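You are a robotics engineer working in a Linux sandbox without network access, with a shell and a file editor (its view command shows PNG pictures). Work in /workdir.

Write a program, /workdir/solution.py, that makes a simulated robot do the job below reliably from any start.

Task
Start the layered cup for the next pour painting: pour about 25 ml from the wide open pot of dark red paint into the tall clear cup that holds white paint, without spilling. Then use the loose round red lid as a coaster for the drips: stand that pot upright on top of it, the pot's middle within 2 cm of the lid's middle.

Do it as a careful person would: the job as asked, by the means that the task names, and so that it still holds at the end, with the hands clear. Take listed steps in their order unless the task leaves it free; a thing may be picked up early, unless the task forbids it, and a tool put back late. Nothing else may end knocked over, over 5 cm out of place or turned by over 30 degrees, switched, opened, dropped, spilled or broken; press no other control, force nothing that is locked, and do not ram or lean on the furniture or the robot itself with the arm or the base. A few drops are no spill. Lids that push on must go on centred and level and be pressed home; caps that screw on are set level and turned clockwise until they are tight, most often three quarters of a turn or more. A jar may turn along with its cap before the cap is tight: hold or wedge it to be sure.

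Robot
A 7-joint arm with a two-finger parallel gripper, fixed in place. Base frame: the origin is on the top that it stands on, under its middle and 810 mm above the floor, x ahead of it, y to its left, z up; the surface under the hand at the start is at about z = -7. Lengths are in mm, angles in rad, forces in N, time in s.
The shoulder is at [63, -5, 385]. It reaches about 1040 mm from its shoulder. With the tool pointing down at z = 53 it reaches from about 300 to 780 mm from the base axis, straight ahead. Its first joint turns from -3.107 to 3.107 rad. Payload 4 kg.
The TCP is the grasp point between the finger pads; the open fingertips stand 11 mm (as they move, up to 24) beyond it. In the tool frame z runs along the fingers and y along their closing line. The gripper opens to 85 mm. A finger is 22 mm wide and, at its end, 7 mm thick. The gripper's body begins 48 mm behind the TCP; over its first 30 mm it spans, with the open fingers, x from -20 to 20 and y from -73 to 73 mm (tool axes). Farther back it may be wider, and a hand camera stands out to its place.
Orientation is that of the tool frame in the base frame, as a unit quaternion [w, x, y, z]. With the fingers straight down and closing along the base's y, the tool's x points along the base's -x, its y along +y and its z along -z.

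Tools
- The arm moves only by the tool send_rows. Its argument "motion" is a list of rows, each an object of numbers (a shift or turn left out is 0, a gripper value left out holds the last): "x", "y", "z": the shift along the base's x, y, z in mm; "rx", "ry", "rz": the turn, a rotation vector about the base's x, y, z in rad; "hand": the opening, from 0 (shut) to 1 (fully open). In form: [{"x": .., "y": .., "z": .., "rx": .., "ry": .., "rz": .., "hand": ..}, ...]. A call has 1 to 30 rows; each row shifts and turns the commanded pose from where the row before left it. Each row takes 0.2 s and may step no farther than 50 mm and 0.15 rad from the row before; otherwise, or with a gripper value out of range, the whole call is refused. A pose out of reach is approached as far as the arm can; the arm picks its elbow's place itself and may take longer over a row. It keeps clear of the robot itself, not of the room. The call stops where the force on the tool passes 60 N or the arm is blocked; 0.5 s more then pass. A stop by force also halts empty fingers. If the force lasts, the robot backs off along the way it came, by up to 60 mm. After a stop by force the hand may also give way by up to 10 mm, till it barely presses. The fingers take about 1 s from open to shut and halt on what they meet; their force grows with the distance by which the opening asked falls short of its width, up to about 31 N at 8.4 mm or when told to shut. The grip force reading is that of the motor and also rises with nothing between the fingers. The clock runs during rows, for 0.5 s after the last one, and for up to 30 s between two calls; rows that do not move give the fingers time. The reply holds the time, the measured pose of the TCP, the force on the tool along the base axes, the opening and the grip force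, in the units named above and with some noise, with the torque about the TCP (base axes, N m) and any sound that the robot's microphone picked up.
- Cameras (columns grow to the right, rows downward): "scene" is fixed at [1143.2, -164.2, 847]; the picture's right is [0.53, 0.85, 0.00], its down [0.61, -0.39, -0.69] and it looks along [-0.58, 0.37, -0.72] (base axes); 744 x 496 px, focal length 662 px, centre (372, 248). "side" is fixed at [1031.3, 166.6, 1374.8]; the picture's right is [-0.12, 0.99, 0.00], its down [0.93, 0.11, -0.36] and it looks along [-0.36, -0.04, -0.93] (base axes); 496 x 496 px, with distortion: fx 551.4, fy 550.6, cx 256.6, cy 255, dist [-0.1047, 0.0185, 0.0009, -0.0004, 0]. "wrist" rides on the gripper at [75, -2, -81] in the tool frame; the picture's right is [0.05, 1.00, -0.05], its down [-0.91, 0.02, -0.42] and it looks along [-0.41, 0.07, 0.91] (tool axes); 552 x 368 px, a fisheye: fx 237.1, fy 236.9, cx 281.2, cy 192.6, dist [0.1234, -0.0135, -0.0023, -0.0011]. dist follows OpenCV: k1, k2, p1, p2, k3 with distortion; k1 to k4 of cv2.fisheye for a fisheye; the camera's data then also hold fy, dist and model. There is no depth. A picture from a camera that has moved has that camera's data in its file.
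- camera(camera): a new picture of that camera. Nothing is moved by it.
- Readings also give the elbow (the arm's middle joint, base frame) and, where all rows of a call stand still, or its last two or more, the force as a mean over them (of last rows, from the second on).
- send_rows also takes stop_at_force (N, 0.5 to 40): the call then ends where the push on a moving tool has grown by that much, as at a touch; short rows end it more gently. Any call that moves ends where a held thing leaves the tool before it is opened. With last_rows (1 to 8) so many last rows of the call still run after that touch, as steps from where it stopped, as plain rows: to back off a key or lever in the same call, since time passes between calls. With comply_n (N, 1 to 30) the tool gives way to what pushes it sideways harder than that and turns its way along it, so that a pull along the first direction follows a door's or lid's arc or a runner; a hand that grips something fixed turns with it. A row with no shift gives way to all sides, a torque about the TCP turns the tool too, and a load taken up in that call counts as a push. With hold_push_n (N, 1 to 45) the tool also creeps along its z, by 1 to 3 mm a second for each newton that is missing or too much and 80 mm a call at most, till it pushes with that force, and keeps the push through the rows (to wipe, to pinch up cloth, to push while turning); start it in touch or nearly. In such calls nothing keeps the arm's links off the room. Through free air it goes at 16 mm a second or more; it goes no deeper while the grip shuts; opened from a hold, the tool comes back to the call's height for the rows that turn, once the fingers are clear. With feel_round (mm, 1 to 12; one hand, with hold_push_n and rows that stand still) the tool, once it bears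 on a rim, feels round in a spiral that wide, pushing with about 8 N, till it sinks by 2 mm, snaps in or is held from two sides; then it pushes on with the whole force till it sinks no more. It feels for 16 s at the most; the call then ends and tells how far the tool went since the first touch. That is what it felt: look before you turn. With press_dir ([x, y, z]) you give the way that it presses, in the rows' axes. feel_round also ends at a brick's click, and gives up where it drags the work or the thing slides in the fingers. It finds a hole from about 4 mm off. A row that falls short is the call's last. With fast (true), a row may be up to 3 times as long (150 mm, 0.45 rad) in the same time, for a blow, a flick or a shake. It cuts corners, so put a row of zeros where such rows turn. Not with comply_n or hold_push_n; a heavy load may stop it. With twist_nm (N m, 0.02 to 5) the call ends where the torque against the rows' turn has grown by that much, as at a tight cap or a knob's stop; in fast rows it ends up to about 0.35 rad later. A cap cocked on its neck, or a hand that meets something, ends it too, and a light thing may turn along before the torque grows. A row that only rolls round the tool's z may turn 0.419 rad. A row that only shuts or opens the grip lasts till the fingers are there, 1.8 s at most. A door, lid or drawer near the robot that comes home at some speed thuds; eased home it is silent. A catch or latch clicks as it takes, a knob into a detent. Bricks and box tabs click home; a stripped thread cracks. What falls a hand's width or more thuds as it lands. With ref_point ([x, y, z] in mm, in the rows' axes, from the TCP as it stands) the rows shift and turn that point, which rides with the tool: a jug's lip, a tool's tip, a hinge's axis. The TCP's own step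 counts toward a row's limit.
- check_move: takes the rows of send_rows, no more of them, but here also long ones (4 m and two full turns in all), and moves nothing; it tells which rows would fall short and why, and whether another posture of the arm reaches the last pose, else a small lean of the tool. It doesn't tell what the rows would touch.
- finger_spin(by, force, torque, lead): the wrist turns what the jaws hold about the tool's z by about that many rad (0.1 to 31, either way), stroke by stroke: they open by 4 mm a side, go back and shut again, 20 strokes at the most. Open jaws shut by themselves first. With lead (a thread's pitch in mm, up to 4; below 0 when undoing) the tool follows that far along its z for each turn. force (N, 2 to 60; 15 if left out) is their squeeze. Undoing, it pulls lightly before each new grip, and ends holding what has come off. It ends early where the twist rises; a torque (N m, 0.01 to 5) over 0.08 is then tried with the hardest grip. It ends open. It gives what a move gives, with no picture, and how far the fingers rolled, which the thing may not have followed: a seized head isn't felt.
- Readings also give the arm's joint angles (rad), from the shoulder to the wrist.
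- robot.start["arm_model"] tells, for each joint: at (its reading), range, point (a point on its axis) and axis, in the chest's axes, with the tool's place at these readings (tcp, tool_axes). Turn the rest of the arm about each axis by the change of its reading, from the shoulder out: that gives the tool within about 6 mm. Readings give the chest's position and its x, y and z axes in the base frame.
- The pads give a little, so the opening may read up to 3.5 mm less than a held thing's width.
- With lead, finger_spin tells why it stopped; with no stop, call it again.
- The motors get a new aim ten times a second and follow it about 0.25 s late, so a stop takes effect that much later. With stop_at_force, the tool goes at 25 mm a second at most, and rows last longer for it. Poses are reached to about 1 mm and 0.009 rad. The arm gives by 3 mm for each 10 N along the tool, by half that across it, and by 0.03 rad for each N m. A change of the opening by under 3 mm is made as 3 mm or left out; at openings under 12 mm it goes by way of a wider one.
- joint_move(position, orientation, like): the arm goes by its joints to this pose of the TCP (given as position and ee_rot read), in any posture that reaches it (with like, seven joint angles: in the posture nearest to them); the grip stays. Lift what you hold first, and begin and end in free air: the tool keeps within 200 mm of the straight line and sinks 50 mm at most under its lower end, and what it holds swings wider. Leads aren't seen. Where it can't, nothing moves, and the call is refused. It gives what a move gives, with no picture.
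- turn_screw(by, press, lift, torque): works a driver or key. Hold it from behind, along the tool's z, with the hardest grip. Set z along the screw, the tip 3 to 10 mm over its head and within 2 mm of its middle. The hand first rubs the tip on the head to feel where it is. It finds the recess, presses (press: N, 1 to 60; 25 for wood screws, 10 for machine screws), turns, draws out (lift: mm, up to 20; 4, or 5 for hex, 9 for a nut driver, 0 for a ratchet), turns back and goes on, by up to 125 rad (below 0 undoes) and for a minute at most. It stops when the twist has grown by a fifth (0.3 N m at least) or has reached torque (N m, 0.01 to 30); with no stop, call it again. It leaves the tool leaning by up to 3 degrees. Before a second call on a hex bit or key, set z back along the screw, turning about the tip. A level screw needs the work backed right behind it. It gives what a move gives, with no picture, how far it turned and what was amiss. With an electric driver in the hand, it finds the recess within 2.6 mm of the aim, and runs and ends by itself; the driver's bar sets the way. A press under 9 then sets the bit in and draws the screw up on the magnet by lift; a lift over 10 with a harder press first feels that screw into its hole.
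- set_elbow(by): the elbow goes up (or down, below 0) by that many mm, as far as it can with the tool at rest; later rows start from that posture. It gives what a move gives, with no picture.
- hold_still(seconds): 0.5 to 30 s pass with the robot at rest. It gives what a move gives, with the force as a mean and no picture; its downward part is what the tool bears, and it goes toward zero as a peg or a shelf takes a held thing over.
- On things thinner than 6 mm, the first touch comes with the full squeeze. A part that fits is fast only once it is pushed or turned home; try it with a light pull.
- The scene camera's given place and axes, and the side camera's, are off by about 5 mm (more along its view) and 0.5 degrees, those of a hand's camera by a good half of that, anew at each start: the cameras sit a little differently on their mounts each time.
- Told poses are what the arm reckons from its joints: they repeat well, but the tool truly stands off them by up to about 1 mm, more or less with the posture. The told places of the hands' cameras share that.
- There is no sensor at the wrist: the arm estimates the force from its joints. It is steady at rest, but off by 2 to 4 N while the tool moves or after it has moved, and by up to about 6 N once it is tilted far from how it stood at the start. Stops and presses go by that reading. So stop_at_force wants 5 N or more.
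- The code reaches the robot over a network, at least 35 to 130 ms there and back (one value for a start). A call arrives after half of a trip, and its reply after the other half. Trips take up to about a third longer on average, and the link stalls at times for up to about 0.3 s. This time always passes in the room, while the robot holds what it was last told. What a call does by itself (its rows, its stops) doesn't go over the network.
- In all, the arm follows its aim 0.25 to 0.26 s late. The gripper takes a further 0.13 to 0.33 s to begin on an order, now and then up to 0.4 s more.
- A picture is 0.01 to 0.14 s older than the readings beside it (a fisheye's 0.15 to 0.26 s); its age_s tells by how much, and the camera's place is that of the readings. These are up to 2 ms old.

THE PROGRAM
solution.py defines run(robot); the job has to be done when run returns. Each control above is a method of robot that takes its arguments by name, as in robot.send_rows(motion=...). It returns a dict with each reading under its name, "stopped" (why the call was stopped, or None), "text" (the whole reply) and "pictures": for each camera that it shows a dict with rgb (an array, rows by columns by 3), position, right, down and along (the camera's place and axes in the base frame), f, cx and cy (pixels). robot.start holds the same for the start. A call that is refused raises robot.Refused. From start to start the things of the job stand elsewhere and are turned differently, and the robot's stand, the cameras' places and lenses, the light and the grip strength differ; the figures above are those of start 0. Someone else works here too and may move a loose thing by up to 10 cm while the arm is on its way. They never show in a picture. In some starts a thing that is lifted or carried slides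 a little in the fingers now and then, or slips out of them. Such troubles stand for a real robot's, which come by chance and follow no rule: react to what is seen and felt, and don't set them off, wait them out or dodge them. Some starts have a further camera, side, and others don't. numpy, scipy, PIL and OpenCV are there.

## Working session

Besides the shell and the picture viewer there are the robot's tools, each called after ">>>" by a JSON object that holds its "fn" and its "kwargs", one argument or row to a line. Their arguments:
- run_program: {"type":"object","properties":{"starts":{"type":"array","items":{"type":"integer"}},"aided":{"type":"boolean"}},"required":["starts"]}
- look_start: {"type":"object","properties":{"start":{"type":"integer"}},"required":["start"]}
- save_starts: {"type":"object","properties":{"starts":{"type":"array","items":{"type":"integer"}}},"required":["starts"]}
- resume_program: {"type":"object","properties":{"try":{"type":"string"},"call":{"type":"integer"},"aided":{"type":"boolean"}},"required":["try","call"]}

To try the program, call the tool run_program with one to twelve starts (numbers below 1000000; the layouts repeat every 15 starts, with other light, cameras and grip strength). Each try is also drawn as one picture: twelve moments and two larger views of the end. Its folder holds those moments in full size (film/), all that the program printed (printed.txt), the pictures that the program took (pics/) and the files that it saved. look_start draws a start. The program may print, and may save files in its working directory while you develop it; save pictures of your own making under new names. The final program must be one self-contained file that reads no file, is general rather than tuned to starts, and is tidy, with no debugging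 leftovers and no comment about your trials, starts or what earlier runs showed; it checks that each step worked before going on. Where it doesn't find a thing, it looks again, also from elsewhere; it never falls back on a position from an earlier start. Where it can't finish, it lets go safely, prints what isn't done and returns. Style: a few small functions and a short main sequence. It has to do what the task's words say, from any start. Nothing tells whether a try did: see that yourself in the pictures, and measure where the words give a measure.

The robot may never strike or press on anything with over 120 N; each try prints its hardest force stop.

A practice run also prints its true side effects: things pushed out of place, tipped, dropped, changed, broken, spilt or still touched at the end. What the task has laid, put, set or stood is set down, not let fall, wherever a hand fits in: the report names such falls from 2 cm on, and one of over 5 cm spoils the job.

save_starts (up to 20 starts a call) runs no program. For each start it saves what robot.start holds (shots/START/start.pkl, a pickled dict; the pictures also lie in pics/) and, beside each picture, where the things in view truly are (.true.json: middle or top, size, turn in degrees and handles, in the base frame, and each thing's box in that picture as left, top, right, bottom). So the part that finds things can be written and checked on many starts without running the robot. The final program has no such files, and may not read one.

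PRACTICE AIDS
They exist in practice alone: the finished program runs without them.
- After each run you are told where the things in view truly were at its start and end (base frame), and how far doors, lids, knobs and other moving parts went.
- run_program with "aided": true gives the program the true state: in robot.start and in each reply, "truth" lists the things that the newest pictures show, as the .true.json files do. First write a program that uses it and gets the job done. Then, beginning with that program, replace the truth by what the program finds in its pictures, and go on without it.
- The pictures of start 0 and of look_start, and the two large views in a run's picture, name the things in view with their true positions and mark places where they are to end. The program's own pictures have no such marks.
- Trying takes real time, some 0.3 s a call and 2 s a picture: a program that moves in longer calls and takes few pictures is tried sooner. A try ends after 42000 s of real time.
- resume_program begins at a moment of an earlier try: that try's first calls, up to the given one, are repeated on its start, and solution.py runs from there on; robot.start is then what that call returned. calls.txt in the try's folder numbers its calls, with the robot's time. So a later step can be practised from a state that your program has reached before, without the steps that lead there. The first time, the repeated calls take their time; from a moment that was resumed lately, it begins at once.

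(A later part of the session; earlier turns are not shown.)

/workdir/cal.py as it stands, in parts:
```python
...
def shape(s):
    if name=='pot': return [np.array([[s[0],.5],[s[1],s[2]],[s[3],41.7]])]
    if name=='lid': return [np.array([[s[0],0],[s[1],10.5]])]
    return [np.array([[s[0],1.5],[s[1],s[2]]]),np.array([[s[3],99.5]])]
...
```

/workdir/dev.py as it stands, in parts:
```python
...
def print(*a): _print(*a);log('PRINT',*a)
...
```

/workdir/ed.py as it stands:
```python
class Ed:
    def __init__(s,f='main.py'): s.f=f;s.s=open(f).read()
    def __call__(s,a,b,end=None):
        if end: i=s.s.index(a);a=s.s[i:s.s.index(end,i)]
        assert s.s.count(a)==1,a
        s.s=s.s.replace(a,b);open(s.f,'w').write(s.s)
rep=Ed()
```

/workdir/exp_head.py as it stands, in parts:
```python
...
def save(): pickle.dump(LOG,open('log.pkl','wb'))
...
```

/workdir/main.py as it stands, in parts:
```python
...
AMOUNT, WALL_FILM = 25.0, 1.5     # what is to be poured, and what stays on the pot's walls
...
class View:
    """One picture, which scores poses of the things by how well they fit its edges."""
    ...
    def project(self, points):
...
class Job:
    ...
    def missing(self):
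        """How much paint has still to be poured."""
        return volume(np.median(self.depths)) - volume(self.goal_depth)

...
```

View /workdir/runs/020_start2010/film.png

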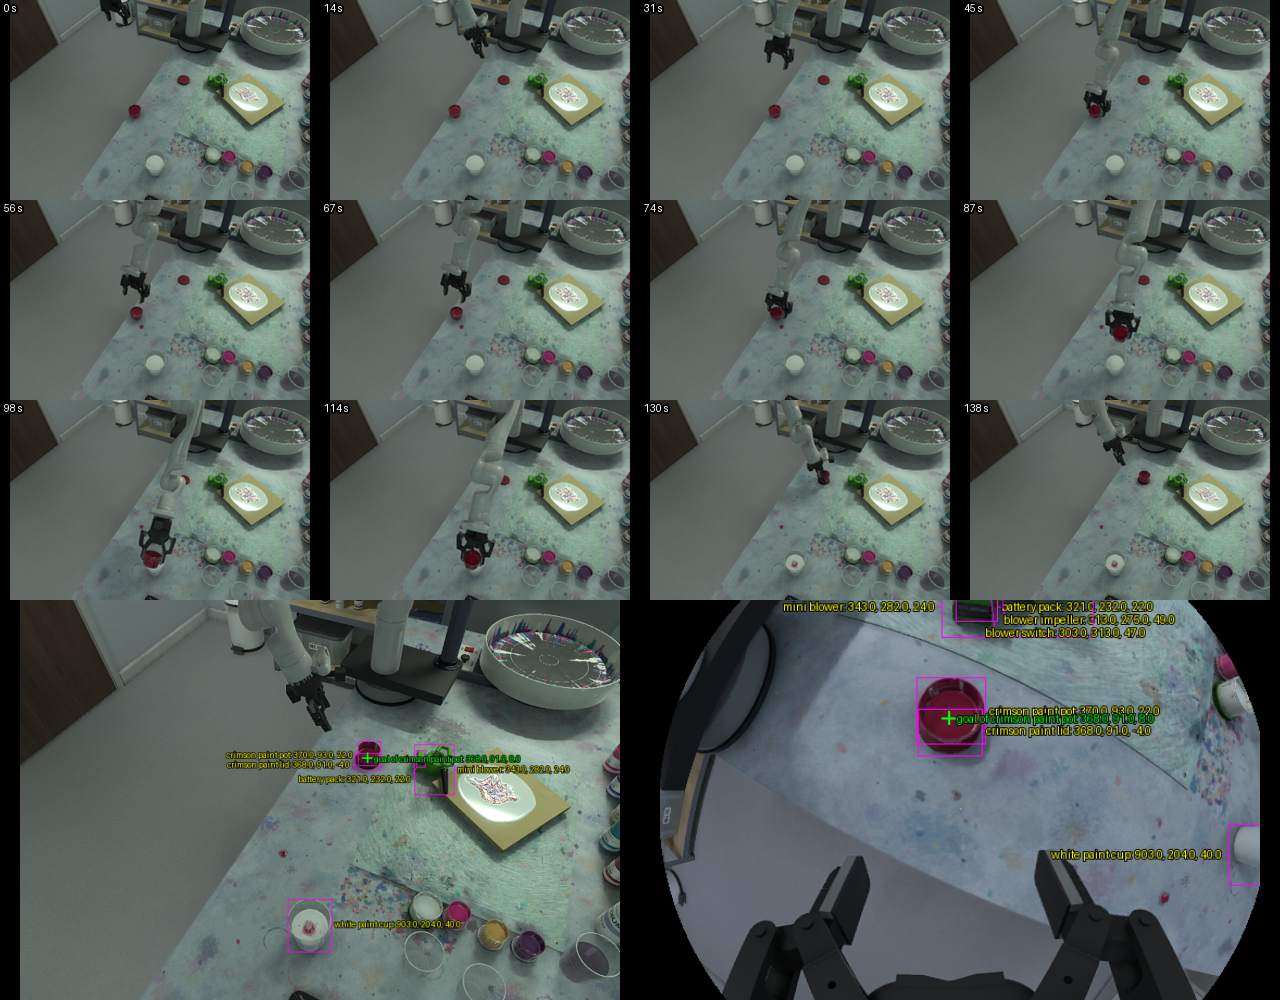

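```bash
cd /workdir && ls runs/020_start2010 runs/020_start2010/film runs/020_start2010/pics | head -110 | tr '\n' ' '; echo; cut -c1-150 runs/020_start2010/calls.txt | sed -n 25,45p; echo; cut -c1-100 runs/020_start2003/calls.txt | sed -n 28,82p
```

```text
runs/020_start2010: calls.txt film film.png pics printed.txt solution.py  runs/020_start2010/film: 00_0s.png 01_14s.png 02_31s.png 03_45s.png 04_56s.png 05_67s.png 06_74s.png 07_87s.png 08_98s.png 09_114s.png 10_130s.png 11_138s.png  runs/020_start2010/pics: 000_scene.json 000_scene.png 000_side.json 000_side.png 000_wrist.json 000_wrist.png 007_wrist.json 007_wrist.png 010_wrist.json 010_wrist.png 015_wrist.json 015_wrist.png 018_wrist.json 018_wrist.png 023_wrist.json 023_wrist.png 026_wrist.json 026_wrist.png 031_wrist.json 031_wrist.png 034_wrist.json 034_wrist.png 038_wrist.json 038_wrist.png 042_wrist.json 042_wrist.png 052_wrist.json 052_wrist.png 055_wrist.json 055_wrist.png 060_wrist.json 060_wrist.png 063_wrist.json 063_wrist.png 067_wrist.json 067_wrist.png 071_wrist.json 071_wrist.png 074_wrist.json 074_wrist.png 079_wrist.json 079_wrist.png 082_wrist.json 082_wrist.png 086_wrist.json 086_wrist.png 089_wrist.json 089_wrist.png 091_wrist.json 091_wrist.png 093_wrist.json 093_wrist.png 097_wrist.json 097_wrist.png 100_wrist.json 100_wrist.png 103_wrist.json 103_wrist.png 107_wrist.json 107_wrist.png 113_wrist.json 113_wrist.png 122_wrist.json 122_wrist.png 
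25 39.0 s hold_still
26 39.0 s camera
27 40.9 s send_rows
28 42.1 s hold_still
29 42.2 s camera
30 45.4 s send_rows
31 47.8 s send_rows
32 47.9 s camera
33 49.6 s send_rows
34 50.7 s hold_still
35 50.8 s camera
36 53.0 s send_rows
37 54.1 s hold_still
38 55.8 s send_rows
39 57.6 s send_rows
40 57.8 s check_move
41 60.0 s send_rows
42 61.1 s hold_still
43 61.2 s camera
44 63.0 s send_rows
45 64.1 s hold_still

28 40.9 s hold_still
29 41.0 s camera
30 44.0 s send_rows
31 46.3 s send_rows
32 46.4 s camera
33 48.1 s send_rows
34 49.2 s hold_still
35 49.3 s camera
36 52.6 s send_rows
37 53.7 s hold_still
38 53.8 s camera
39 54.0 s check_move
40 57.0 s send_rows
41 58.0 s hold_still
42 58.1 s camera
43 60.6 s send_rows
44 61.7 s hold_still
45 61.8 s camera
46 65.1 s send_rows
47 66.2 s hold_still
48 66.2 s camera
49 67.4 s hold_still
50 67.5 s camera
51 68.6 s hold_still
52 68.7 s camera
53 69.8 s hold_still
54 69.9 s camera
55 71.1 s hold_still
56 71.2 s camera
57 73.5 s send_rows
58 78.1 s hold_still
59 78.2 s camera
60 79.8 s send_rows
61 80.9 s hold_still
62 81.0 s camera
63 82.3 s send_rows
64 83.3 s hold_still
65 83.4 s camera
66 84.7 s send_rows
67 85.8 s hold_still
68 85.9 s camera
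69 87.5 s send_rows
70 87.6 s check_move
71 92.6 s send_rows
72 93.7 s hold_still
73 93.8 s camera
74 96.5 s send_rows
75 99.5 s send_rows
76 101.1 s send_rows
77 103.7 s send_rows
78 105.8 s send_rows
79 106.9 s hold_still
80 107.0 s camera
```

```bash
cd /workdir && cat > t62.py <<'E'
import glob,sys,json,numpy as np
from PIL import Image,ImageDraw
ds=sorted(glob.glob('runs/'+sys.argv[1]))
tiles=[]
for d in ds:
    ps=sorted(glob.glob(d+'/pics/*_wrist.png'))
    ups=[]
    for p in ps:
        j=json.load(open(p[:-3]+'json'));ups.append(j)
    # before: the last picture whose axes match those after the pour
    after=len(ps)-3
    al=np.array([u['along'] for u in ups]);ang=np.degrees(np.arccos(np.clip(al@al[after]/np.linalg.norm(al,axis=1)/np.linalg.norm(al[after]),-1,1)))
    k=after
    while ang[k]<25:k-=1
    tilt=k
    while ang[k]>25:k-=1
    row=[]
    for i in (k,tilt,after):
        row.append(np.array(Image.open(ps[i]).convert('RGB'))[198:368,180:380])
    im=Image.fromarray(np.hstack(row));ImageDraw.Draw(im).text((3,3),d[-6:]+' turn %.1f'%ang[tilt],fill=(255,255,0));tiles.append(np.array(im))
while len(tiles)%3: tiles.append(tiles[0]*0)
Image.fromarray(np.vstack([np.hstack(tiles[i:i+3]) for i in range(0,len(tiles),3)])).save('v62.png')
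E
python3 t62.py '020*'; python3 - <<'E'
from PIL import Image
import numpy as np
a=[np.array(Image.open(f'/workdir/runs/020_start2010/pics/{n}_wrist.png').convert('RGB')) for n in ('031','060','063')]
Image.fromarray(np.hstack(a)).save('/workdir/v63.png')
E
```

```text
(no output)
```

View /workdir/v62.png

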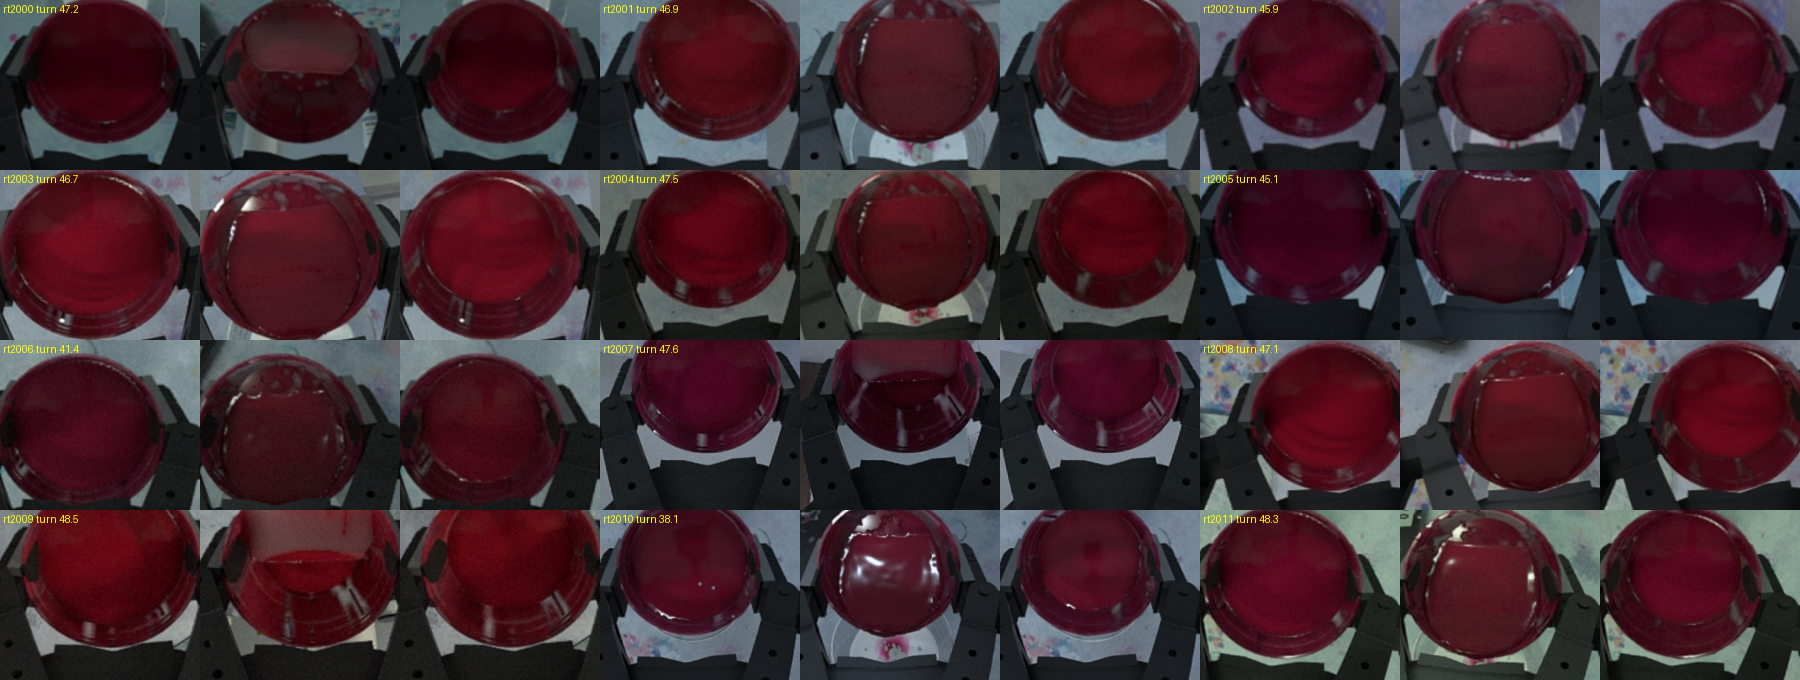

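View /workdir/v63.png

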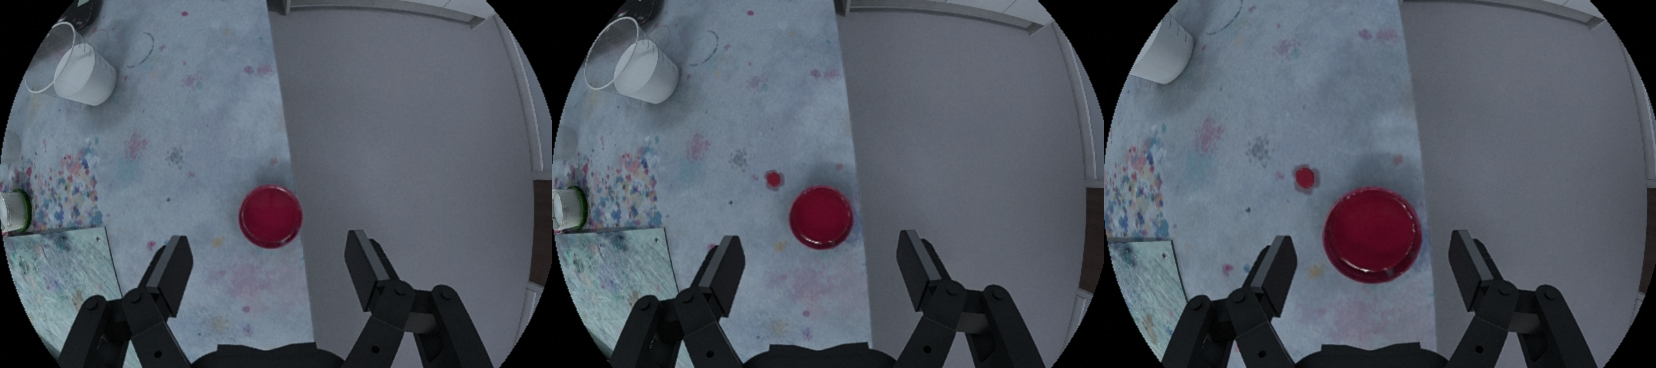

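>>> {"fn": "run_program", "kwargs": {
  "starts": [2012,2013,2014,71233,148811,230507,319940,402266,587319,664102,790455,913378]
}}

```text
start 2012: the program ran to its end; ended at 102 s after 77 calls; force stops 0; side effects: none; picture: runs/021_start2012/film.png
truly, at the start (base frame, mm): crimson paint pot middle [431.0, -91.0, 17.0], turned -100.0 degrees; white paint cup middle [673.0, -67.0, 46.0], turned -99.0 degrees; crimson paint lid middle [361.0, -7.0, 1.0], turned -42.0 degrees
truly, at the end (base frame, mm): crimson paint pot middle [360.0, -6.0, 28.0], turned 93.0 degrees; white paint cup middle [673.0, -67.0, 46.0], turned -99.0 degrees; crimson paint lid middle [361.0, -7.0, 1.0], turned -42.0 degrees; blower impeller middle [374.0, 164.0, 54.0], turned to -0.0 degrees (shut 0.0, open 360.0); battery pack middle [412.0, 142.0, 28.0], turned 69.0 degrees; blower switch middle [339.0, 182.0, 53.0], turned to 8.0 degrees (shut 8.0, open -8.0); mini blower middle [389.0, 192.0, 29.0], turned 69.0 degrees; wet painted panel middle [411.0, 397.0, 13.0], turned 35.0 degrees; thin white paint pot middle [777.0, 236.0, 22.0], turned 124.0 degrees; thin white paint lid middle [777.0, 236.0, 1.0], turned 124.0 degrees
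truly, parts that move: blower impeller turns from 0 (shut) to 360 (open) degrees: -0 at the start, -0 to -0 on the way, -0 at the end; blower switch turns from 8 (shut) to -8 (open) degrees: 8 at the start, 8 to 8 on the way, 8 at the end
Poured about 24 of 25 ml.
The pot stands on the lid, 3 mm from its middle.

start 2013: the program ran to its end; ended at 98 s after 79 calls; force stops 0; side effects: none; picture: runs/021_start2013/film.png
truly, at the start (base frame, mm): crimson paint pot middle [443.0, 419.0, 13.0], turned -4.0 degrees; white paint cup middle [401.0, 280.0, 41.0], turned 50.0 degrees; crimson paint lid middle [569.0, 528.0, -3.0], turned -117.0 degrees
truly, at the end (base frame, mm): crimson paint pot middle [568.0, 529.0, 23.0], turned 52.0 degrees; white paint cup middle [401.0, 280.0, 41.0], turned 50.0 degrees; crimson paint lid middle [569.0, 528.0, -3.0], turned -117.0 degrees; battery pack middle [726.0, 479.0, 24.0], turned -80.0 degrees; blower impeller middle [770.0, 479.0, 50.0], turned to -0.0 degrees (shut 0.0, open 360.0); mini blower middle [771.0, 448.0, 25.0], turned -80.0 degrees; blower switch middle [809.0, 481.0, 49.0], turned to 8.0 degrees (shut 8.0, open -8.0); thin white paint pot middle [487.0, 33.0, 17.0], turned -6.0 degrees; thin white paint lid middle [487.0, 33.0, -3.0], turned -6.0 degrees; wet painted panel middle [842.0, 220.0, 8.0], turned -89.0 degrees
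truly, parts that move: blower impeller turns from 0 (shut) to 360 (open) degrees: -0 at the start, -0 to -0 on the way, -0 at the end; blower switch turns from 8 (shut) to -8 (open) degrees: 8 at the start, 8 to 8 on the way, 8 at the end; kitchen scale tare button slides from 0 (shut) to 2 (open) mm: -0 at the start, -0 to -0 on the way, -0 at the end
Poured about 25 of 25 ml.
The pot stands on the lid, 2 mm from its middle.

start 2014: the program ran to its end; ended at 100 s after 79 calls; force stops 0; side effects: none; picture: runs/021_start2014/film.png
truly, at the start (base frame, mm): crimson paint pot middle [385.0, 308.0, 19.0], turned -13.0 degrees; white paint cup middle [181.0, 207.0, 47.0], turned -135.0 degrees; crimson paint lid middle [627.0, 486.0, 3.0], turned 172.0 degrees
truly, at the end (base frame, mm): crimson paint pot middle [629.0, 487.0, 29.0], turned -77.0 degrees; white paint cup middle [181.0, 207.0, 47.0], turned -135.0 degrees; crimson paint lid middle [627.0, 486.0, 3.0], turned 172.0 degrees; battery pack middle [732.0, 382.0, 30.0], turned -107.0 degrees; blower impeller middle [771.0, 362.0, 56.0], turned to -0.0 degrees (shut 0.0, open 360.0); mini blower middle [758.0, 334.0, 31.0], turned -107.0 degrees; blower switch middle [807.0, 346.0, 55.0], turned to 8.0 degrees (shut 8.0, open -8.0); wet painted panel middle [881.0, 207.0, 14.0], turned -153.0 degrees; thin white paint pot middle [510.0, 6.0, 23.0], turned -10.0 degrees; thin white paint lid middle [511.0, 7.0, 3.0], turned -15.0 degrees
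truly, parts that move: blower switch turns from 8 (shut) to -8 (open) degrees: 8 at the start, 8 to 8 on the way, 8 at the end; blower impeller turns from 0 (shut) to 360 (open) degrees: -0 at the start, -0 to -0 on the way, -0 at the end; kitchen scale tare button slides from 0 (shut) to 2 (open) mm: -0 at the start, -0 to -0 on the way, -0 at the end
Poured about 25 of 25 ml.
The pot stands on the lid, 3 mm from its middle.

start 71233: the program ran to its end; ended at 171 s after 127 calls; force stops 0; side effects: none; picture: runs/021_start71233/film.png
truly, at the start (base frame, mm): crimson paint pot middle [612.0, -107.0, 16.0], turned -112.0 degrees; white paint cup middle [752.0, 52.0, 45.0], turned 36.0 degrees; crimson paint lid middle [357.0, 33.0, 1.0], turned 13.0 degrees
truly, at the end (base frame, mm): crimson paint pot middle [357.0, 32.0, 27.0], turned 158.0 degrees; white paint cup middle [752.0, 52.0, 45.0], turned 36.0 degrees; crimson paint lid middle [357.0, 33.0, 1.0], turned 13.0 degrees; battery pack middle [335.0, 190.0, 27.0], turned 43.0 degrees; blower impeller middle [311.0, 227.0, 54.0], turned to -0.0 degrees (shut 0.0, open 360.0); mini blower middle [336.0, 245.0, 29.0], turned 43.0 degrees; blower switch middle [287.0, 258.0, 52.0], turned to 8.0 degrees (shut 8.0, open -8.0); wet painted panel middle [289.0, 385.0, 12.0], turned -4.0 degrees; thin white paint pot middle [762.0, 307.0, 21.0], turned 128.0 degrees
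truly, parts that move: blower switch turns from 8 (shut) to -8 (open) degrees: 8 at the start, 8 to 8 on the way, 8 at the end; blower impeller turns from 0 (shut) to 360 (open) degrees: -0 at the start, -0 to -0 on the way, -0 at the end; kitchen scale tare button slides from 0 (shut) to 2 (open) mm: -0 at the start, -0 to -0 on the way, -0 at the end
Setback: the pot slid in the fingers
Poured about 23 of 25 ml.
The pot stands on the lid, 4 mm from its middle.

start 148811: the program ran to its end; ended at 96 s after 79 calls; force stops 0; side effects: none; picture: runs/021_start148811/film.png
truly, at the start (base frame, mm): crimson paint pot middle [639.0, -47.0, 21.0], turned 73.0 degrees; white paint cup middle [891.0, 73.0, 50.0], turned 125.0 degrees; crimson paint lid middle [373.0, 52.0, 5.0], turned 8.0 degrees; blower impeller middle [337.0, 229.0, 58.0], turned to -0.0 degrees (shut 0.0, open 360.0); battery pack middle [380.0, 224.0, 32.0], turned 94.0 degrees; blower switch middle [297.0, 230.0, 57.0], turned to 8.0 degrees (shut 8.0, open -8.0); mini blower middle [339.0, 259.0, 33.0], turned 94.0 degrees
truly, at the end (base frame, mm): crimson paint pot middle [373.0, 52.0, 32.0], turned -168.0 degrees; white paint cup middle [891.0, 73.0, 50.0], turned 125.0 degrees; crimson paint lid middle [373.0, 52.0, 5.0], turned 8.0 degrees; battery pack middle [380.0, 224.0, 32.0], turned 94.0 degrees; blower impeller middle [337.0, 229.0, 58.0], turned to -0.0 degrees (shut 0.0, open 360.0); mini blower middle [339.0, 259.0, 33.0], turned 94.0 degrees; blower switch middle [297.0, 230.0, 57.0], turned to 8.0 degrees (shut 8.0, open -8.0)
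truly, parts that move: blower impeller turns from 0 (shut) to 360 (open) degrees: -0 at the start, -0 to -0 on the way, -0 at the end; blower switch turns from 8 (shut) to -8 (open) degrees: 8 at the start, 8 to 8 on the way, 8 at the end; kitchen scale tare button slides from 0 (shut) to 2 (open) mm: -0 at the start, -0 to -0 on the way, -0 at the end
Poured about 24 of 25 ml.
The pot stands on the lid, 2 mm from its middle.

start 230507: the program ran to its end; ended at 98 s after 79 calls; force stops 0; side effects: none; picture: runs/021_start230507/film.png
truly, at the start (base frame, mm): crimson paint pot middle [431.0, -91.0, 17.0], turned -100.0 degrees; white paint cup middle [673.0, -67.0, 46.0], turned -99.0 degrees; crimson paint lid middle [361.0, -7.0, 1.0], turned -42.0 degrees; battery pack middle [412.0, 142.0, 28.0], turned 69.0 degrees; blower impeller middle [374.0, 164.0, 54.0], turned to -0.0 degrees (shut 0.0, open 360.0); mini blower middle [389.0, 192.0, 29.0], turned 69.0 degrees; blower switch middle [339.0, 182.0, 53.0], turned to 8.0 degrees (shut 8.0, open -8.0); thin white paint pot middle [777.0, 236.0, 22.0], turned 124.0 degrees
truly, at the end (base frame, mm): crimson paint pot middle [361.0, -6.0, 28.0], turned 93.0 degrees; white paint cup middle [673.0, -67.0, 46.0], turned -99.0 degrees; crimson paint lid middle [361.0, -7.0, 1.0], turned -42.0 degrees; blower impeller middle [374.0, 164.0, 54.0], turned to -0.0 degrees (shut 0.0, open 360.0); battery pack middle [412.0, 142.0, 28.0], turned 69.0 degrees; blower switch middle [339.0, 182.0, 53.0], turned to 8.0 degrees (shut 8.0, open -8.0); mini blower middle [389.0, 192.0, 29.0], turned 69.0 degrees; wet painted panel middle [411.0, 397.0, 13.0], turned 35.0 degrees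; thin white paint pot middle [777.0, 236.0, 22.0], turned 124.0 degrees; thin white paint lid middle [777.0, 236.0, 1.0], turned 124.0 degrees; magenta paint pot middle [769.0, 302.0, 22.0], turned -72.0 degrees
truly, parts that move: blower impeller turns from 0 (shut) to 360 (open) degrees: -0 at the start, -0 to -0 on the way, -0 at the end; blower switch turns from 8 (shut) to -8 (open) degrees: 8 at the start, 8 to 8 on the way, 8 at the end
Poured about 25 of 25 ml.
The pot stands on the lid, 1 mm from its middle.

start 319940: the program ran to its end; ended at 104 s after 80 calls; force stops 0; side effects: none; picture: runs/021_start319940/film.png
truly, at the start (base frame, mm): crimson paint pot middle [618.0, 12.0, 19.0], turned 50.0 degrees; white paint cup middle [334.0, 75.0, 48.0], turned -50.0 degrees; crimson paint lid middle [854.0, -54.0, 4.0], turned -135.0 degrees
truly, at the end (base frame, mm): crimson paint pot middle [859.0, -55.0, 30.0], turned 47.0 degrees; white paint cup middle [334.0, 75.0, 48.0], turned -50.0 degrees; crimson paint lid middle [855.0, -56.0, 4.0], turned -135.0 degrees; battery pack middle [873.0, -215.0, 30.0], turned -86.0 degrees; blower impeller middle [917.0, -220.0, 57.0], turned to -0.0 degrees (shut 0.0, open 360.0); mini blower middle [915.0, -251.0, 32.0], turned -86.0 degrees; blower switch middle [956.0, -222.0, 55.0], turned to 8.0 degrees (shut 8.0, open -8.0); wet painted panel middle [881.0, -395.0, 15.0], turned 167.0 degrees; thin white paint pot middle [443.0, -330.0, 24.0], turned -53.0 degrees; thin white paint lid middle [443.0, -330.0, 4.0], turned -53.0 degrees
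truly, parts that move: blower impeller turns from 0 (shut) to 360 (open) degrees: -0 at the start, -0 to -0 on the way, -0 at the end; blower switch turns from 8 (shut) to -8 (open) degrees: 8 at the start, 8 to 8 on the way, 8 at the end; kitchen scale tare button slides from 0 (shut) to 2 (open) mm: -0 at the start, -0 to -0 on the way, -0 at the end
Poured about 22 of 25 ml.
The pot stands on the lid, 5 mm from its middle.

start 402266: the program ran to its end; ended at 99 s after 79 calls; force stops 0; side effects: none; picture: runs/021_start402266/film.png
truly, at the start (base frame, mm): crimson paint pot middle [639.0, -47.0, 21.0], turned 73.0 degrees; white paint cup middle [891.0, 73.0, 50.0], turned 125.0 degrees; crimson paint lid middle [373.0, 52.0, 5.0], turned 8.0 degrees; blower impeller middle [337.0, 229.0, 58.0], turned to -0.0 degrees (shut 0.0, open 360.0); blower switch middle [297.0, 230.0, 57.0], turned to 8.0 degrees (shut 8.0, open -8.0); battery pack middle [380.0, 224.0, 32.0], turned 94.0 degrees; mini blower middle [339.0, 259.0, 33.0], turned 94.0 degrees
truly, at the end (base frame, mm): crimson paint pot middle [372.0, 51.0, 32.0], turned -168.0 degrees; white paint cup middle [891.0, 73.0, 50.0], turned 125.0 degrees; crimson paint lid middle [373.0, 52.0, 5.0], turned 8.0 degrees; battery pack middle [380.0, 224.0, 32.0], turned 94.0 degrees; blower impeller middle [337.0, 229.0, 58.0], turned to -0.0 degrees (shut 0.0, open 360.0); mini blower middle [339.0, 259.0, 33.0], turned 94.0 degrees; blower switch middle [297.0, 230.0, 57.0], turned to 8.0 degrees (shut 8.0, open -8.0)
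truly, parts that move: blower impeller turns from 0 (shut) to 360 (open) degrees: -0 at the start, -0 to -0 on the way, -0 at the end; blower switch turns from 8 (shut) to -8 (open) degrees: 8 at the start, 8 to 8 on the way, 8 at the end; kitchen scale tare button slides from 0 (shut) to 2 (open) mm: -0 at the start, -0 to -0 on the way, -0 at the end
Poured about 23 of 25 ml.
The pot stands on the lid, 2 mm from its middle.

start 587319: the program ran to its end; ended at 107 s after 80 calls; force stops 0; side effects: none; picture: runs/021_start587319/film.png
truly, at the start (base frame, mm): crimson paint pot middle [486.0, 0.0, 18.0], turned -1.0 degrees; white paint cup middle [685.0, 26.0, 47.0], turned -91.0 degrees; crimson paint lid middle [358.0, 85.0, 2.0], turned 18.0 degrees
truly, at the end (base frame, mm): crimson paint pot middle [357.0, 84.0, 29.0], turned 68.0 degrees; white paint cup middle [685.0, 26.0, 47.0], turned -91.0 degrees; crimson paint lid middle [358.0, 85.0, 2.0], turned 17.0 degrees; battery pack middle [237.0, 268.0, 29.0], turned 22.0 degrees; blower impeller middle [229.0, 311.0, 55.0], turned to -0.0 degrees (shut 0.0, open 360.0); mini blower middle [259.0, 318.0, 30.0], turned 22.0 degrees; blower switch middle [218.0, 349.0, 54.0], turned to 8.0 degrees (shut 8.0, open -8.0)
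truly, parts that move: blower impeller turns from 0 (shut) to 360 (open) degrees: -0 at the start, -0 to -0 on the way, -0 at the end; blower switch turns from 8 (shut) to -8 (open) degrees: 8 at the start, 8 to 8 on the way, 8 at the end
Poured about 29 of 25 ml.
The pot stands on the lid, 3 mm from its middle.

start 664102: the program ran to its end; ended at 108 s after 78 calls; force stops 0; side effects: none; picture: runs/021_start664102/film.png
truly, at the start (base frame, mm): crimson paint pot middle [553.0, -15.0, 19.0], turned -118.0 degrees; white paint cup middle [695.0, 9.0, 48.0], turned 7.0 degrees; crimson paint lid middle [379.0, 71.0, 3.0], turned -21.0 degrees
truly, at the end (base frame, mm): crimson paint pot middle [381.0, 73.0, 30.0], turned 1.0 degrees; white paint cup middle [695.0, 9.0, 48.0], turned 7.0 degrees; crimson paint lid middle [379.0, 71.0, 3.0], turned -21.0 degrees; blower impeller middle [368.0, 224.0, 56.0], turned to -0.0 degrees (shut 0.0, open 360.0); battery pack middle [412.0, 223.0, 30.0], turned 100.0 degrees; blower switch middle [328.0, 221.0, 55.0], turned to 8.0 degrees (shut 8.0, open -8.0); mini blower middle [367.0, 254.0, 31.0], turned 100.0 degrees
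truly, parts that move: blower impeller turns from 0 (shut) to 360 (open) degrees: -0 at the start, -0 to -0 on the way, -0 at the end; blower switch turns from 8 (shut) to -8 (open) degrees: 8 at the start, 8 to 8 on the way, 8 at the end
Poured about 24 of 25 ml.
The pot stands on the lid, 4 mm from its middle.

start 790455: the program ran to its end; ended at 107 s after 80 calls; force stops 0; side effects: none; picture: runs/021_start790455/film.png
truly, at the start (base frame, mm): crimson paint pot middle [709.0, -25.0, 11.0], turned -7.0 degrees; white paint cup middle [903.0, 205.0, 40.0], turned 23.0 degrees; crimson paint lid middle [370.0, 92.0, -4.0], turned -20.0 degrees
truly, at the end (base frame, mm): crimson paint pot middle [368.0, 93.0, 22.0], turned 118.0 degrees; white paint cup middle [903.0, 205.0, 40.0], turned 23.0 degrees; crimson paint lid middle [370.0, 92.0, -4.0], turned -20.0 degrees; battery pack middle [321.0, 232.0, 22.0], turned 21.0 degrees; blower impeller middle [313.0, 275.0, 49.0], turned to -0.0 degrees (shut 0.0, open 360.0); mini blower middle [343.0, 283.0, 24.0], turned 21.0 degrees; blower switch middle [302.0, 314.0, 47.0], turned to 8.0 degrees (shut 8.0, open -8.0)
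truly, parts that move: blower impeller turns from 0 (shut) to 360 (open) degrees: -0 at the start, -0 to -0 on the way, -0 at the end; blower switch turns from 8 (shut) to -8 (open) degrees: 8 at the start, 8 to 8 on the way, 8 at the end; kitchen scale tare button slides from 0 (shut) to 2 (open) mm: -0 at the start, -0 to -0 on the way, -0 at the end
Poured about 26 of 25 ml.
The pot stands on the lid, 4 mm from its middle.

start 913378: the program ran to its end; ended at 95 s after 79 calls; force stops 0; side effects: none; picture: runs/021_start913378/film.png
truly, at the start (base frame, mm): crimson paint pot middle [612.0, -107.0, 16.0], turned -112.0 degrees; white paint cup middle [752.0, 52.0, 45.0], turned 36.0 degrees; crimson paint lid middle [357.0, 33.0, 1.0], turned 13.0 degrees; blower impeller middle [311.0, 227.0, 54.0], turned to -0.0 degrees (shut 0.0, open 360.0); battery pack middle [335.0, 190.0, 27.0], turned 43.0 degrees; mini blower middle [336.0, 245.0, 29.0], turned 43.0 degrees; blower switch middle [287.0, 258.0, 52.0], turned to 8.0 degrees (shut 8.0, open -8.0); thin white paint pot middle [762.0, 307.0, 21.0], turned 128.0 degrees; wet painted panel middle [289.0, 385.0, 12.0], turned -4.0 degrees; thin white paint lid middle [762.0, 307.0, 1.0], turned 128.0 degrees; magenta paint pot middle [750.0, 372.0, 21.0], turned -68.0 degrees
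truly, at the end (base frame, mm): crimson paint pot middle [356.0, 32.0, 27.0], turned 9.0 degrees; white paint cup middle [752.0, 52.0, 45.0], turned 36.0 degrees; crimson paint lid middle [357.0, 33.0, 1.0], turned 13.0 degrees; battery pack middle [335.0, 190.0, 27.0], turned 43.0 degrees; blower impeller middle [311.0, 227.0, 54.0], turned to -0.0 degrees (shut 0.0, open 360.0); mini blower middle [336.0, 245.0, 29.0], turned 43.0 degrees; blower switch middle [287.0, 258.0, 52.0], turned to 8.0 degrees (shut 8.0, open -8.0)
truly, parts that move: blower impeller turns from 0 (shut) to 360 (open) degrees: -0 at the start, -0 to -0 on the way, -0 at the end; blower switch turns from 8 (shut) to -8 (open) degrees: 8 at the start, 8 to 8 on the way, 8 at the end; kitchen scale tare button slides from 0 (shut) to 2 (open) mm: -0 at the start, -0 to -0 on the way, -0 at the end
Poured about 25 of 25 ml.
The pot stands on the lid, 2 mm from its middle.
```

```bash
cd /workdir && python3 t62.py '021*'; cat > t64.py <<'E'
import glob,json,numpy as np,main as m
from PIL import Image,ImageDraw
cups={5:(334,74),6:(818,-96),7:(695,9),8:(847,-24),9:(685,26),10:(484,429),11:(891,73),12:(350,62),13:(752,52),14:(307,415),0:(903,204),1:(689,-480),2:(673,-67),3:(401,280),4:(181,207)}
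tiles=[]
for d in sorted(glob.glob('runs/02[01]*')):
    s=int(d.split('start')[1]);c=np.array([*cups[s%15],35.])
    j=json.load(open(d+'/pics/000_scene.json'));j['rgb']=np.array(Image.open(d+'/pics/000_scene.png').convert('RGB'))
    v=m.View(j);p=v.project(c[None])[0];r=95*j['f']/np.linalg.norm(c-v.eye)
    fs=sorted(glob.glob(d+'/film/*.png'));row=[]
    for f in (fs[0],fs[-1]):
        im=Image.open(f).convert('RGB');k=im.width/j['rgb'].shape[1]
        row.append(np.array(im.crop([round(k*x) for x in(p.real-r,p.imag-r,p.real+r,p.imag+r)]).resize((190,190),Image.BICUBIC)))
    im=Image.fromarray(np.hstack(row));ImageDraw.Draw(im).text((3,3),str(s),fill=(255,255,0));tiles.append(np.array(im))
Image.fromarray(np.vstack([np.hstack(tiles[i:i+4]) for i in range(0,len(tiles),4)])).save('v64.png')
E
python3 t64.py; cut -c1-60 runs/021_start71233/calls.txt | sed -n 44,110p | tr '\n' ';'
```

```text
44 59.8 s hold_still;45 59.9 s camera;46 63.2 s send_rows;47 64.3 s hold_still;48 64.3 s camera;49 66.5 s send_rows;50 71.1 s hold_still;51 71.2 s camera;52 73.1 s send_rows;53 74.2 s hold_still;54 74.3 s camera;55 75.6 s send_rows;56 76.7 s hold_still;57 76.8 s camera;58 78.1 s send_rows;59 79.2 s hold_still;60 79.3 s camera;61 82.6 s send_rows;62 83.7 s hold_still;63 83.8 s camera;64 86.0 s send_rows;65 90.6 s hold_still;66 90.7 s camera;67 92.5 s send_rows;68 93.5 s hold_still;69 93.6 s camera;70 94.9 s send_rows;71 96.0 s hold_still;72 96.1 s camera;73 97.4 s send_rows;74 98.5 s hold_still;75 98.6 s camera;76 99.8 s hold_still;77 101.5 s send_rows;78 101.5 s check_move;79 104.5 s send_rows;80 105.6 s hold_still;81 105.7 s camera;82 108.6 s send_rows;83 111.5 s send_rows;84 113.1 s send_rows;85 115.7 s send_rows;86 115.8 s check_move;87 118.0 s send_rows;88 119.1 s hold_still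;89 119.2 s camera;90 121.0 s send_rows;91 122.0 s hold_still;92 122.1 s camera;93 122.4 s check_move;94 124.6 s send_rows;95 125.7 s hold_still;96 125.8 s camera;97 127.7 s send_rows;98 128.7 s hold_still;99 128.8 s camera;100 132.1 s send_rows;101 134.6 s send_rows;102 134.7 s camera;103 136.3 s send_rows;104 137.4 s hold_still;105 137.5 s camera;106 140.8 s send_rows;107 141.9 s hold_still;108 142.1 s camera;109 142.2 s check_move;110 145.0 s send_rows;
```

View /workdir/v64.png

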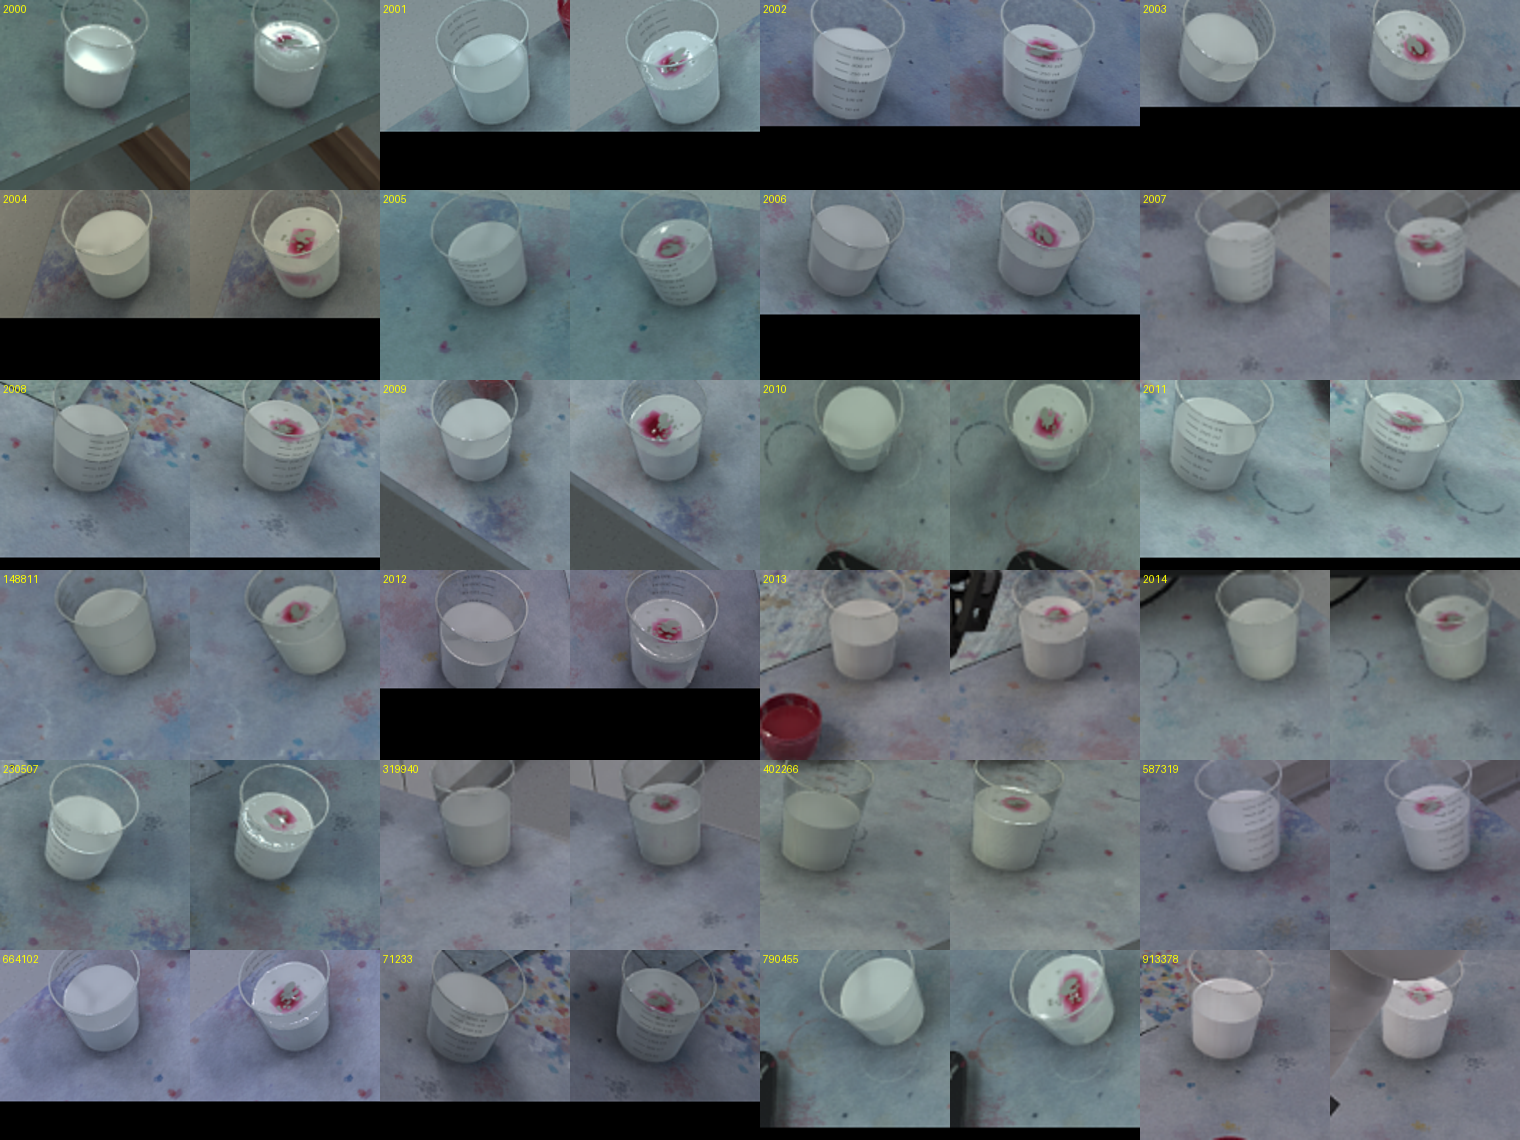

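View /workdir/v62.png

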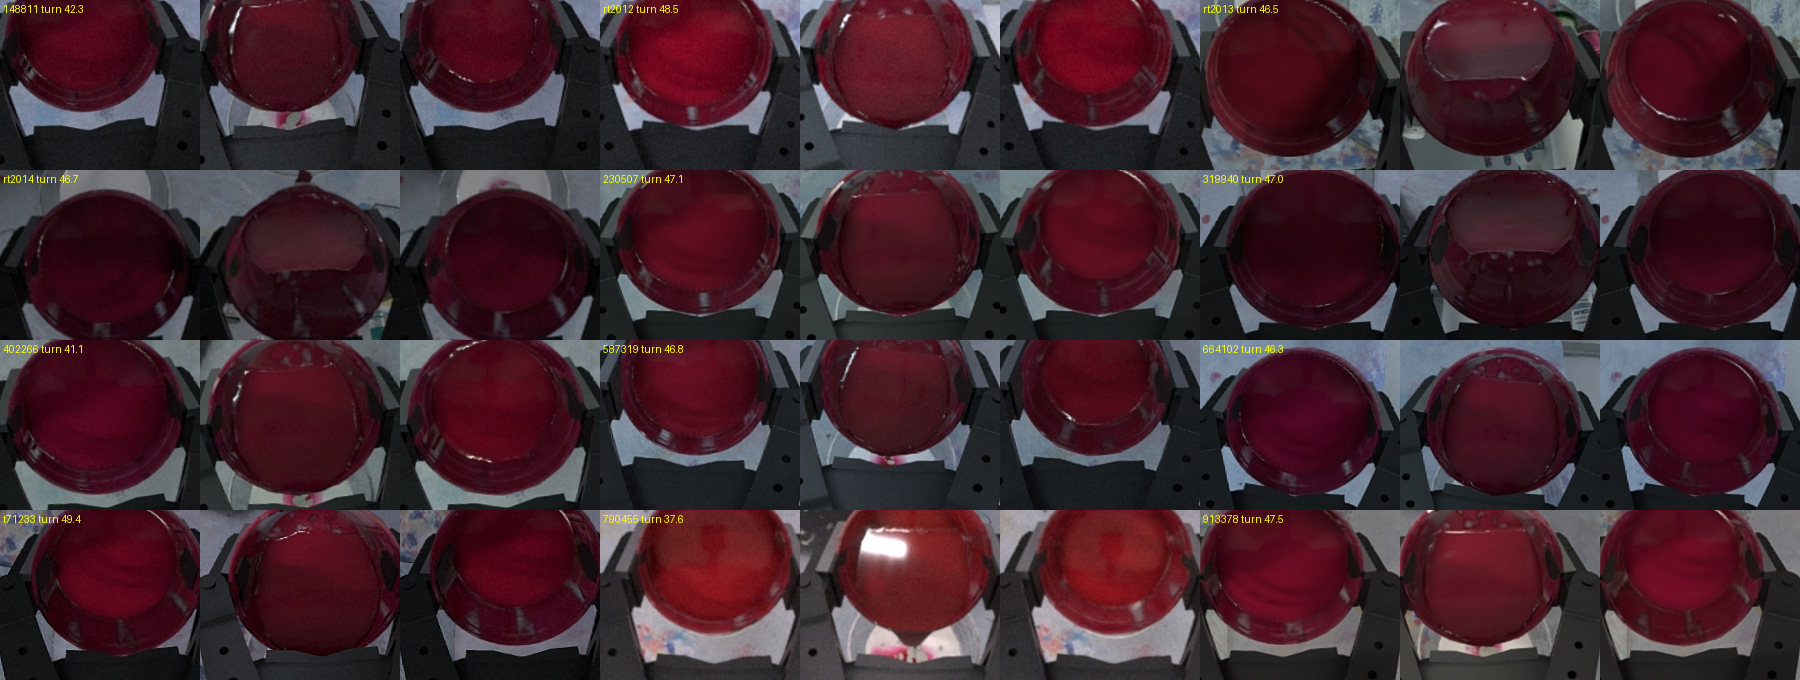

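View /workdir/runs/021_start71233/film.png

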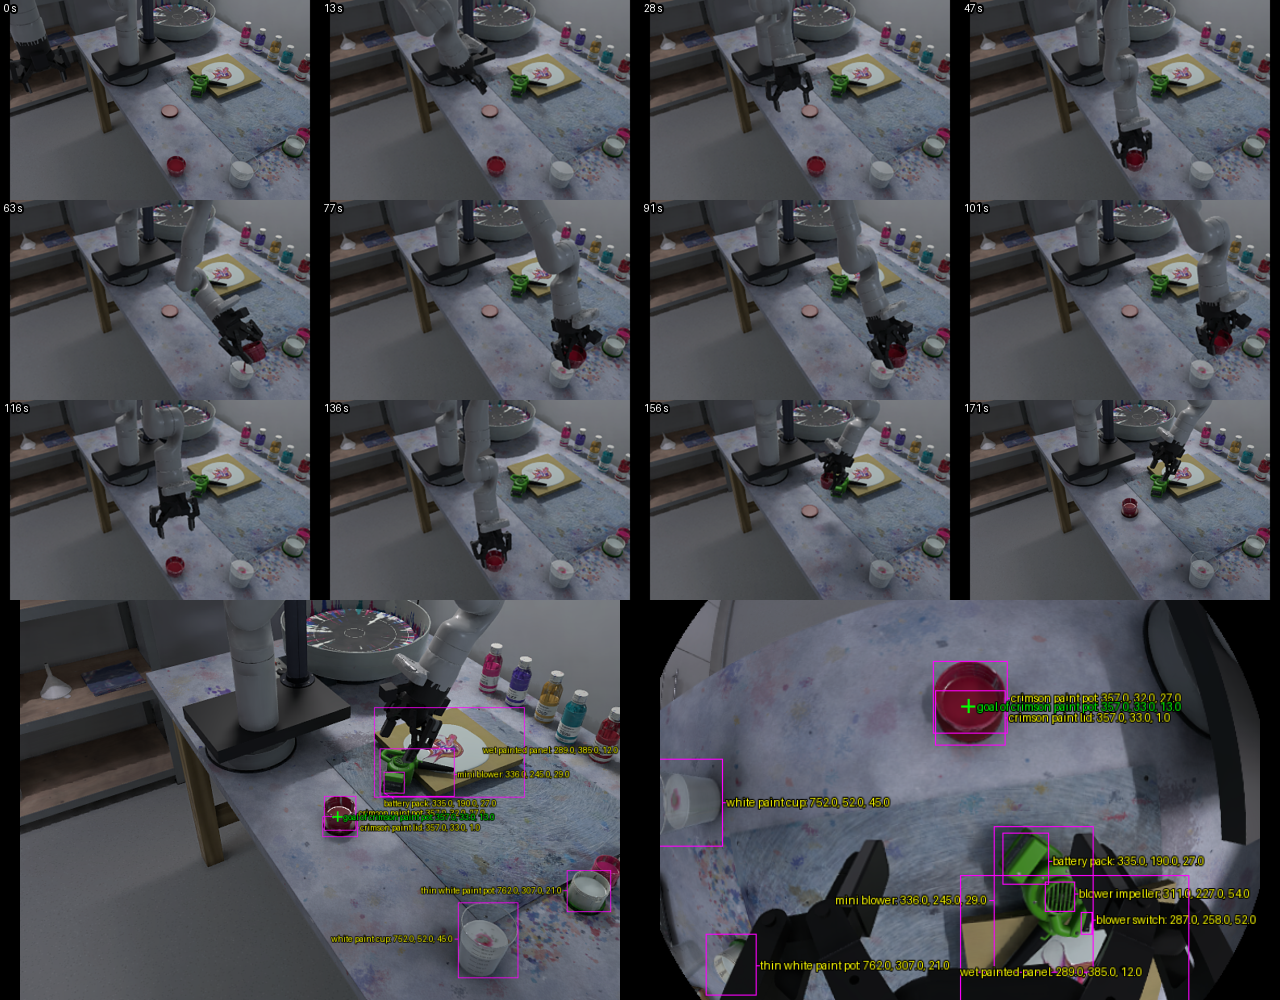

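```bash
cd /workdir && cat > e2.py <<'E'
from ed import rep
rep('''# The tilt of the pot, and the depth''','''LEEWAY = 6.5                      # by how much the amount, as the pictures show it, may be off
# The tilt of the pot, and the depth''')
rep('self.missing() < 6.5 or','self.missing() < LEEWAY or')
rep('''of {AMOUNT:.0f} ml.")
''','''of {AMOUNT:.0f} ml.")
        if abs(self.missing()) > LEEWAY:
            print("Not done: pouring the right amount. The pot still goes onto its lid.")
''')
E
python3 e2.py && diff main_v4.py main.py; cp main.py solution.py; cp main.py main_v5.py; awk 'length>100' solution.py; grep -nE 'open\(|pickle|truth|log\(' solution.py; python3 -c "import solution; print('ok')"; python3 -c "print([s%15 for s in (45000,45001,45003,45004,45005,45006,45007,45008,45010,45012,45014,45009)])"
```

```text
21a22
> LEEWAY = 6.5                      # by how much the amount, as the pictures show it, may be off
574c575
<             return self.missing() < 6.5 or self.extra_tilt > 0.1
---
>             return self.missing() < LEEWAY or self.extra_tilt > 0.1
596a598,599
>         if abs(self.missing()) > LEEWAY:
>             print("Not done: pouring the right amount. The pot still goes onto its lid.")
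182:        image = np.log(cv2.GaussianBlur(self.rgb, (0, 0), 0.6) + 0.12)
ok
[0, 1, 3, 4, 5, 6, 7, 8, 10, 12, 14, 9]
```

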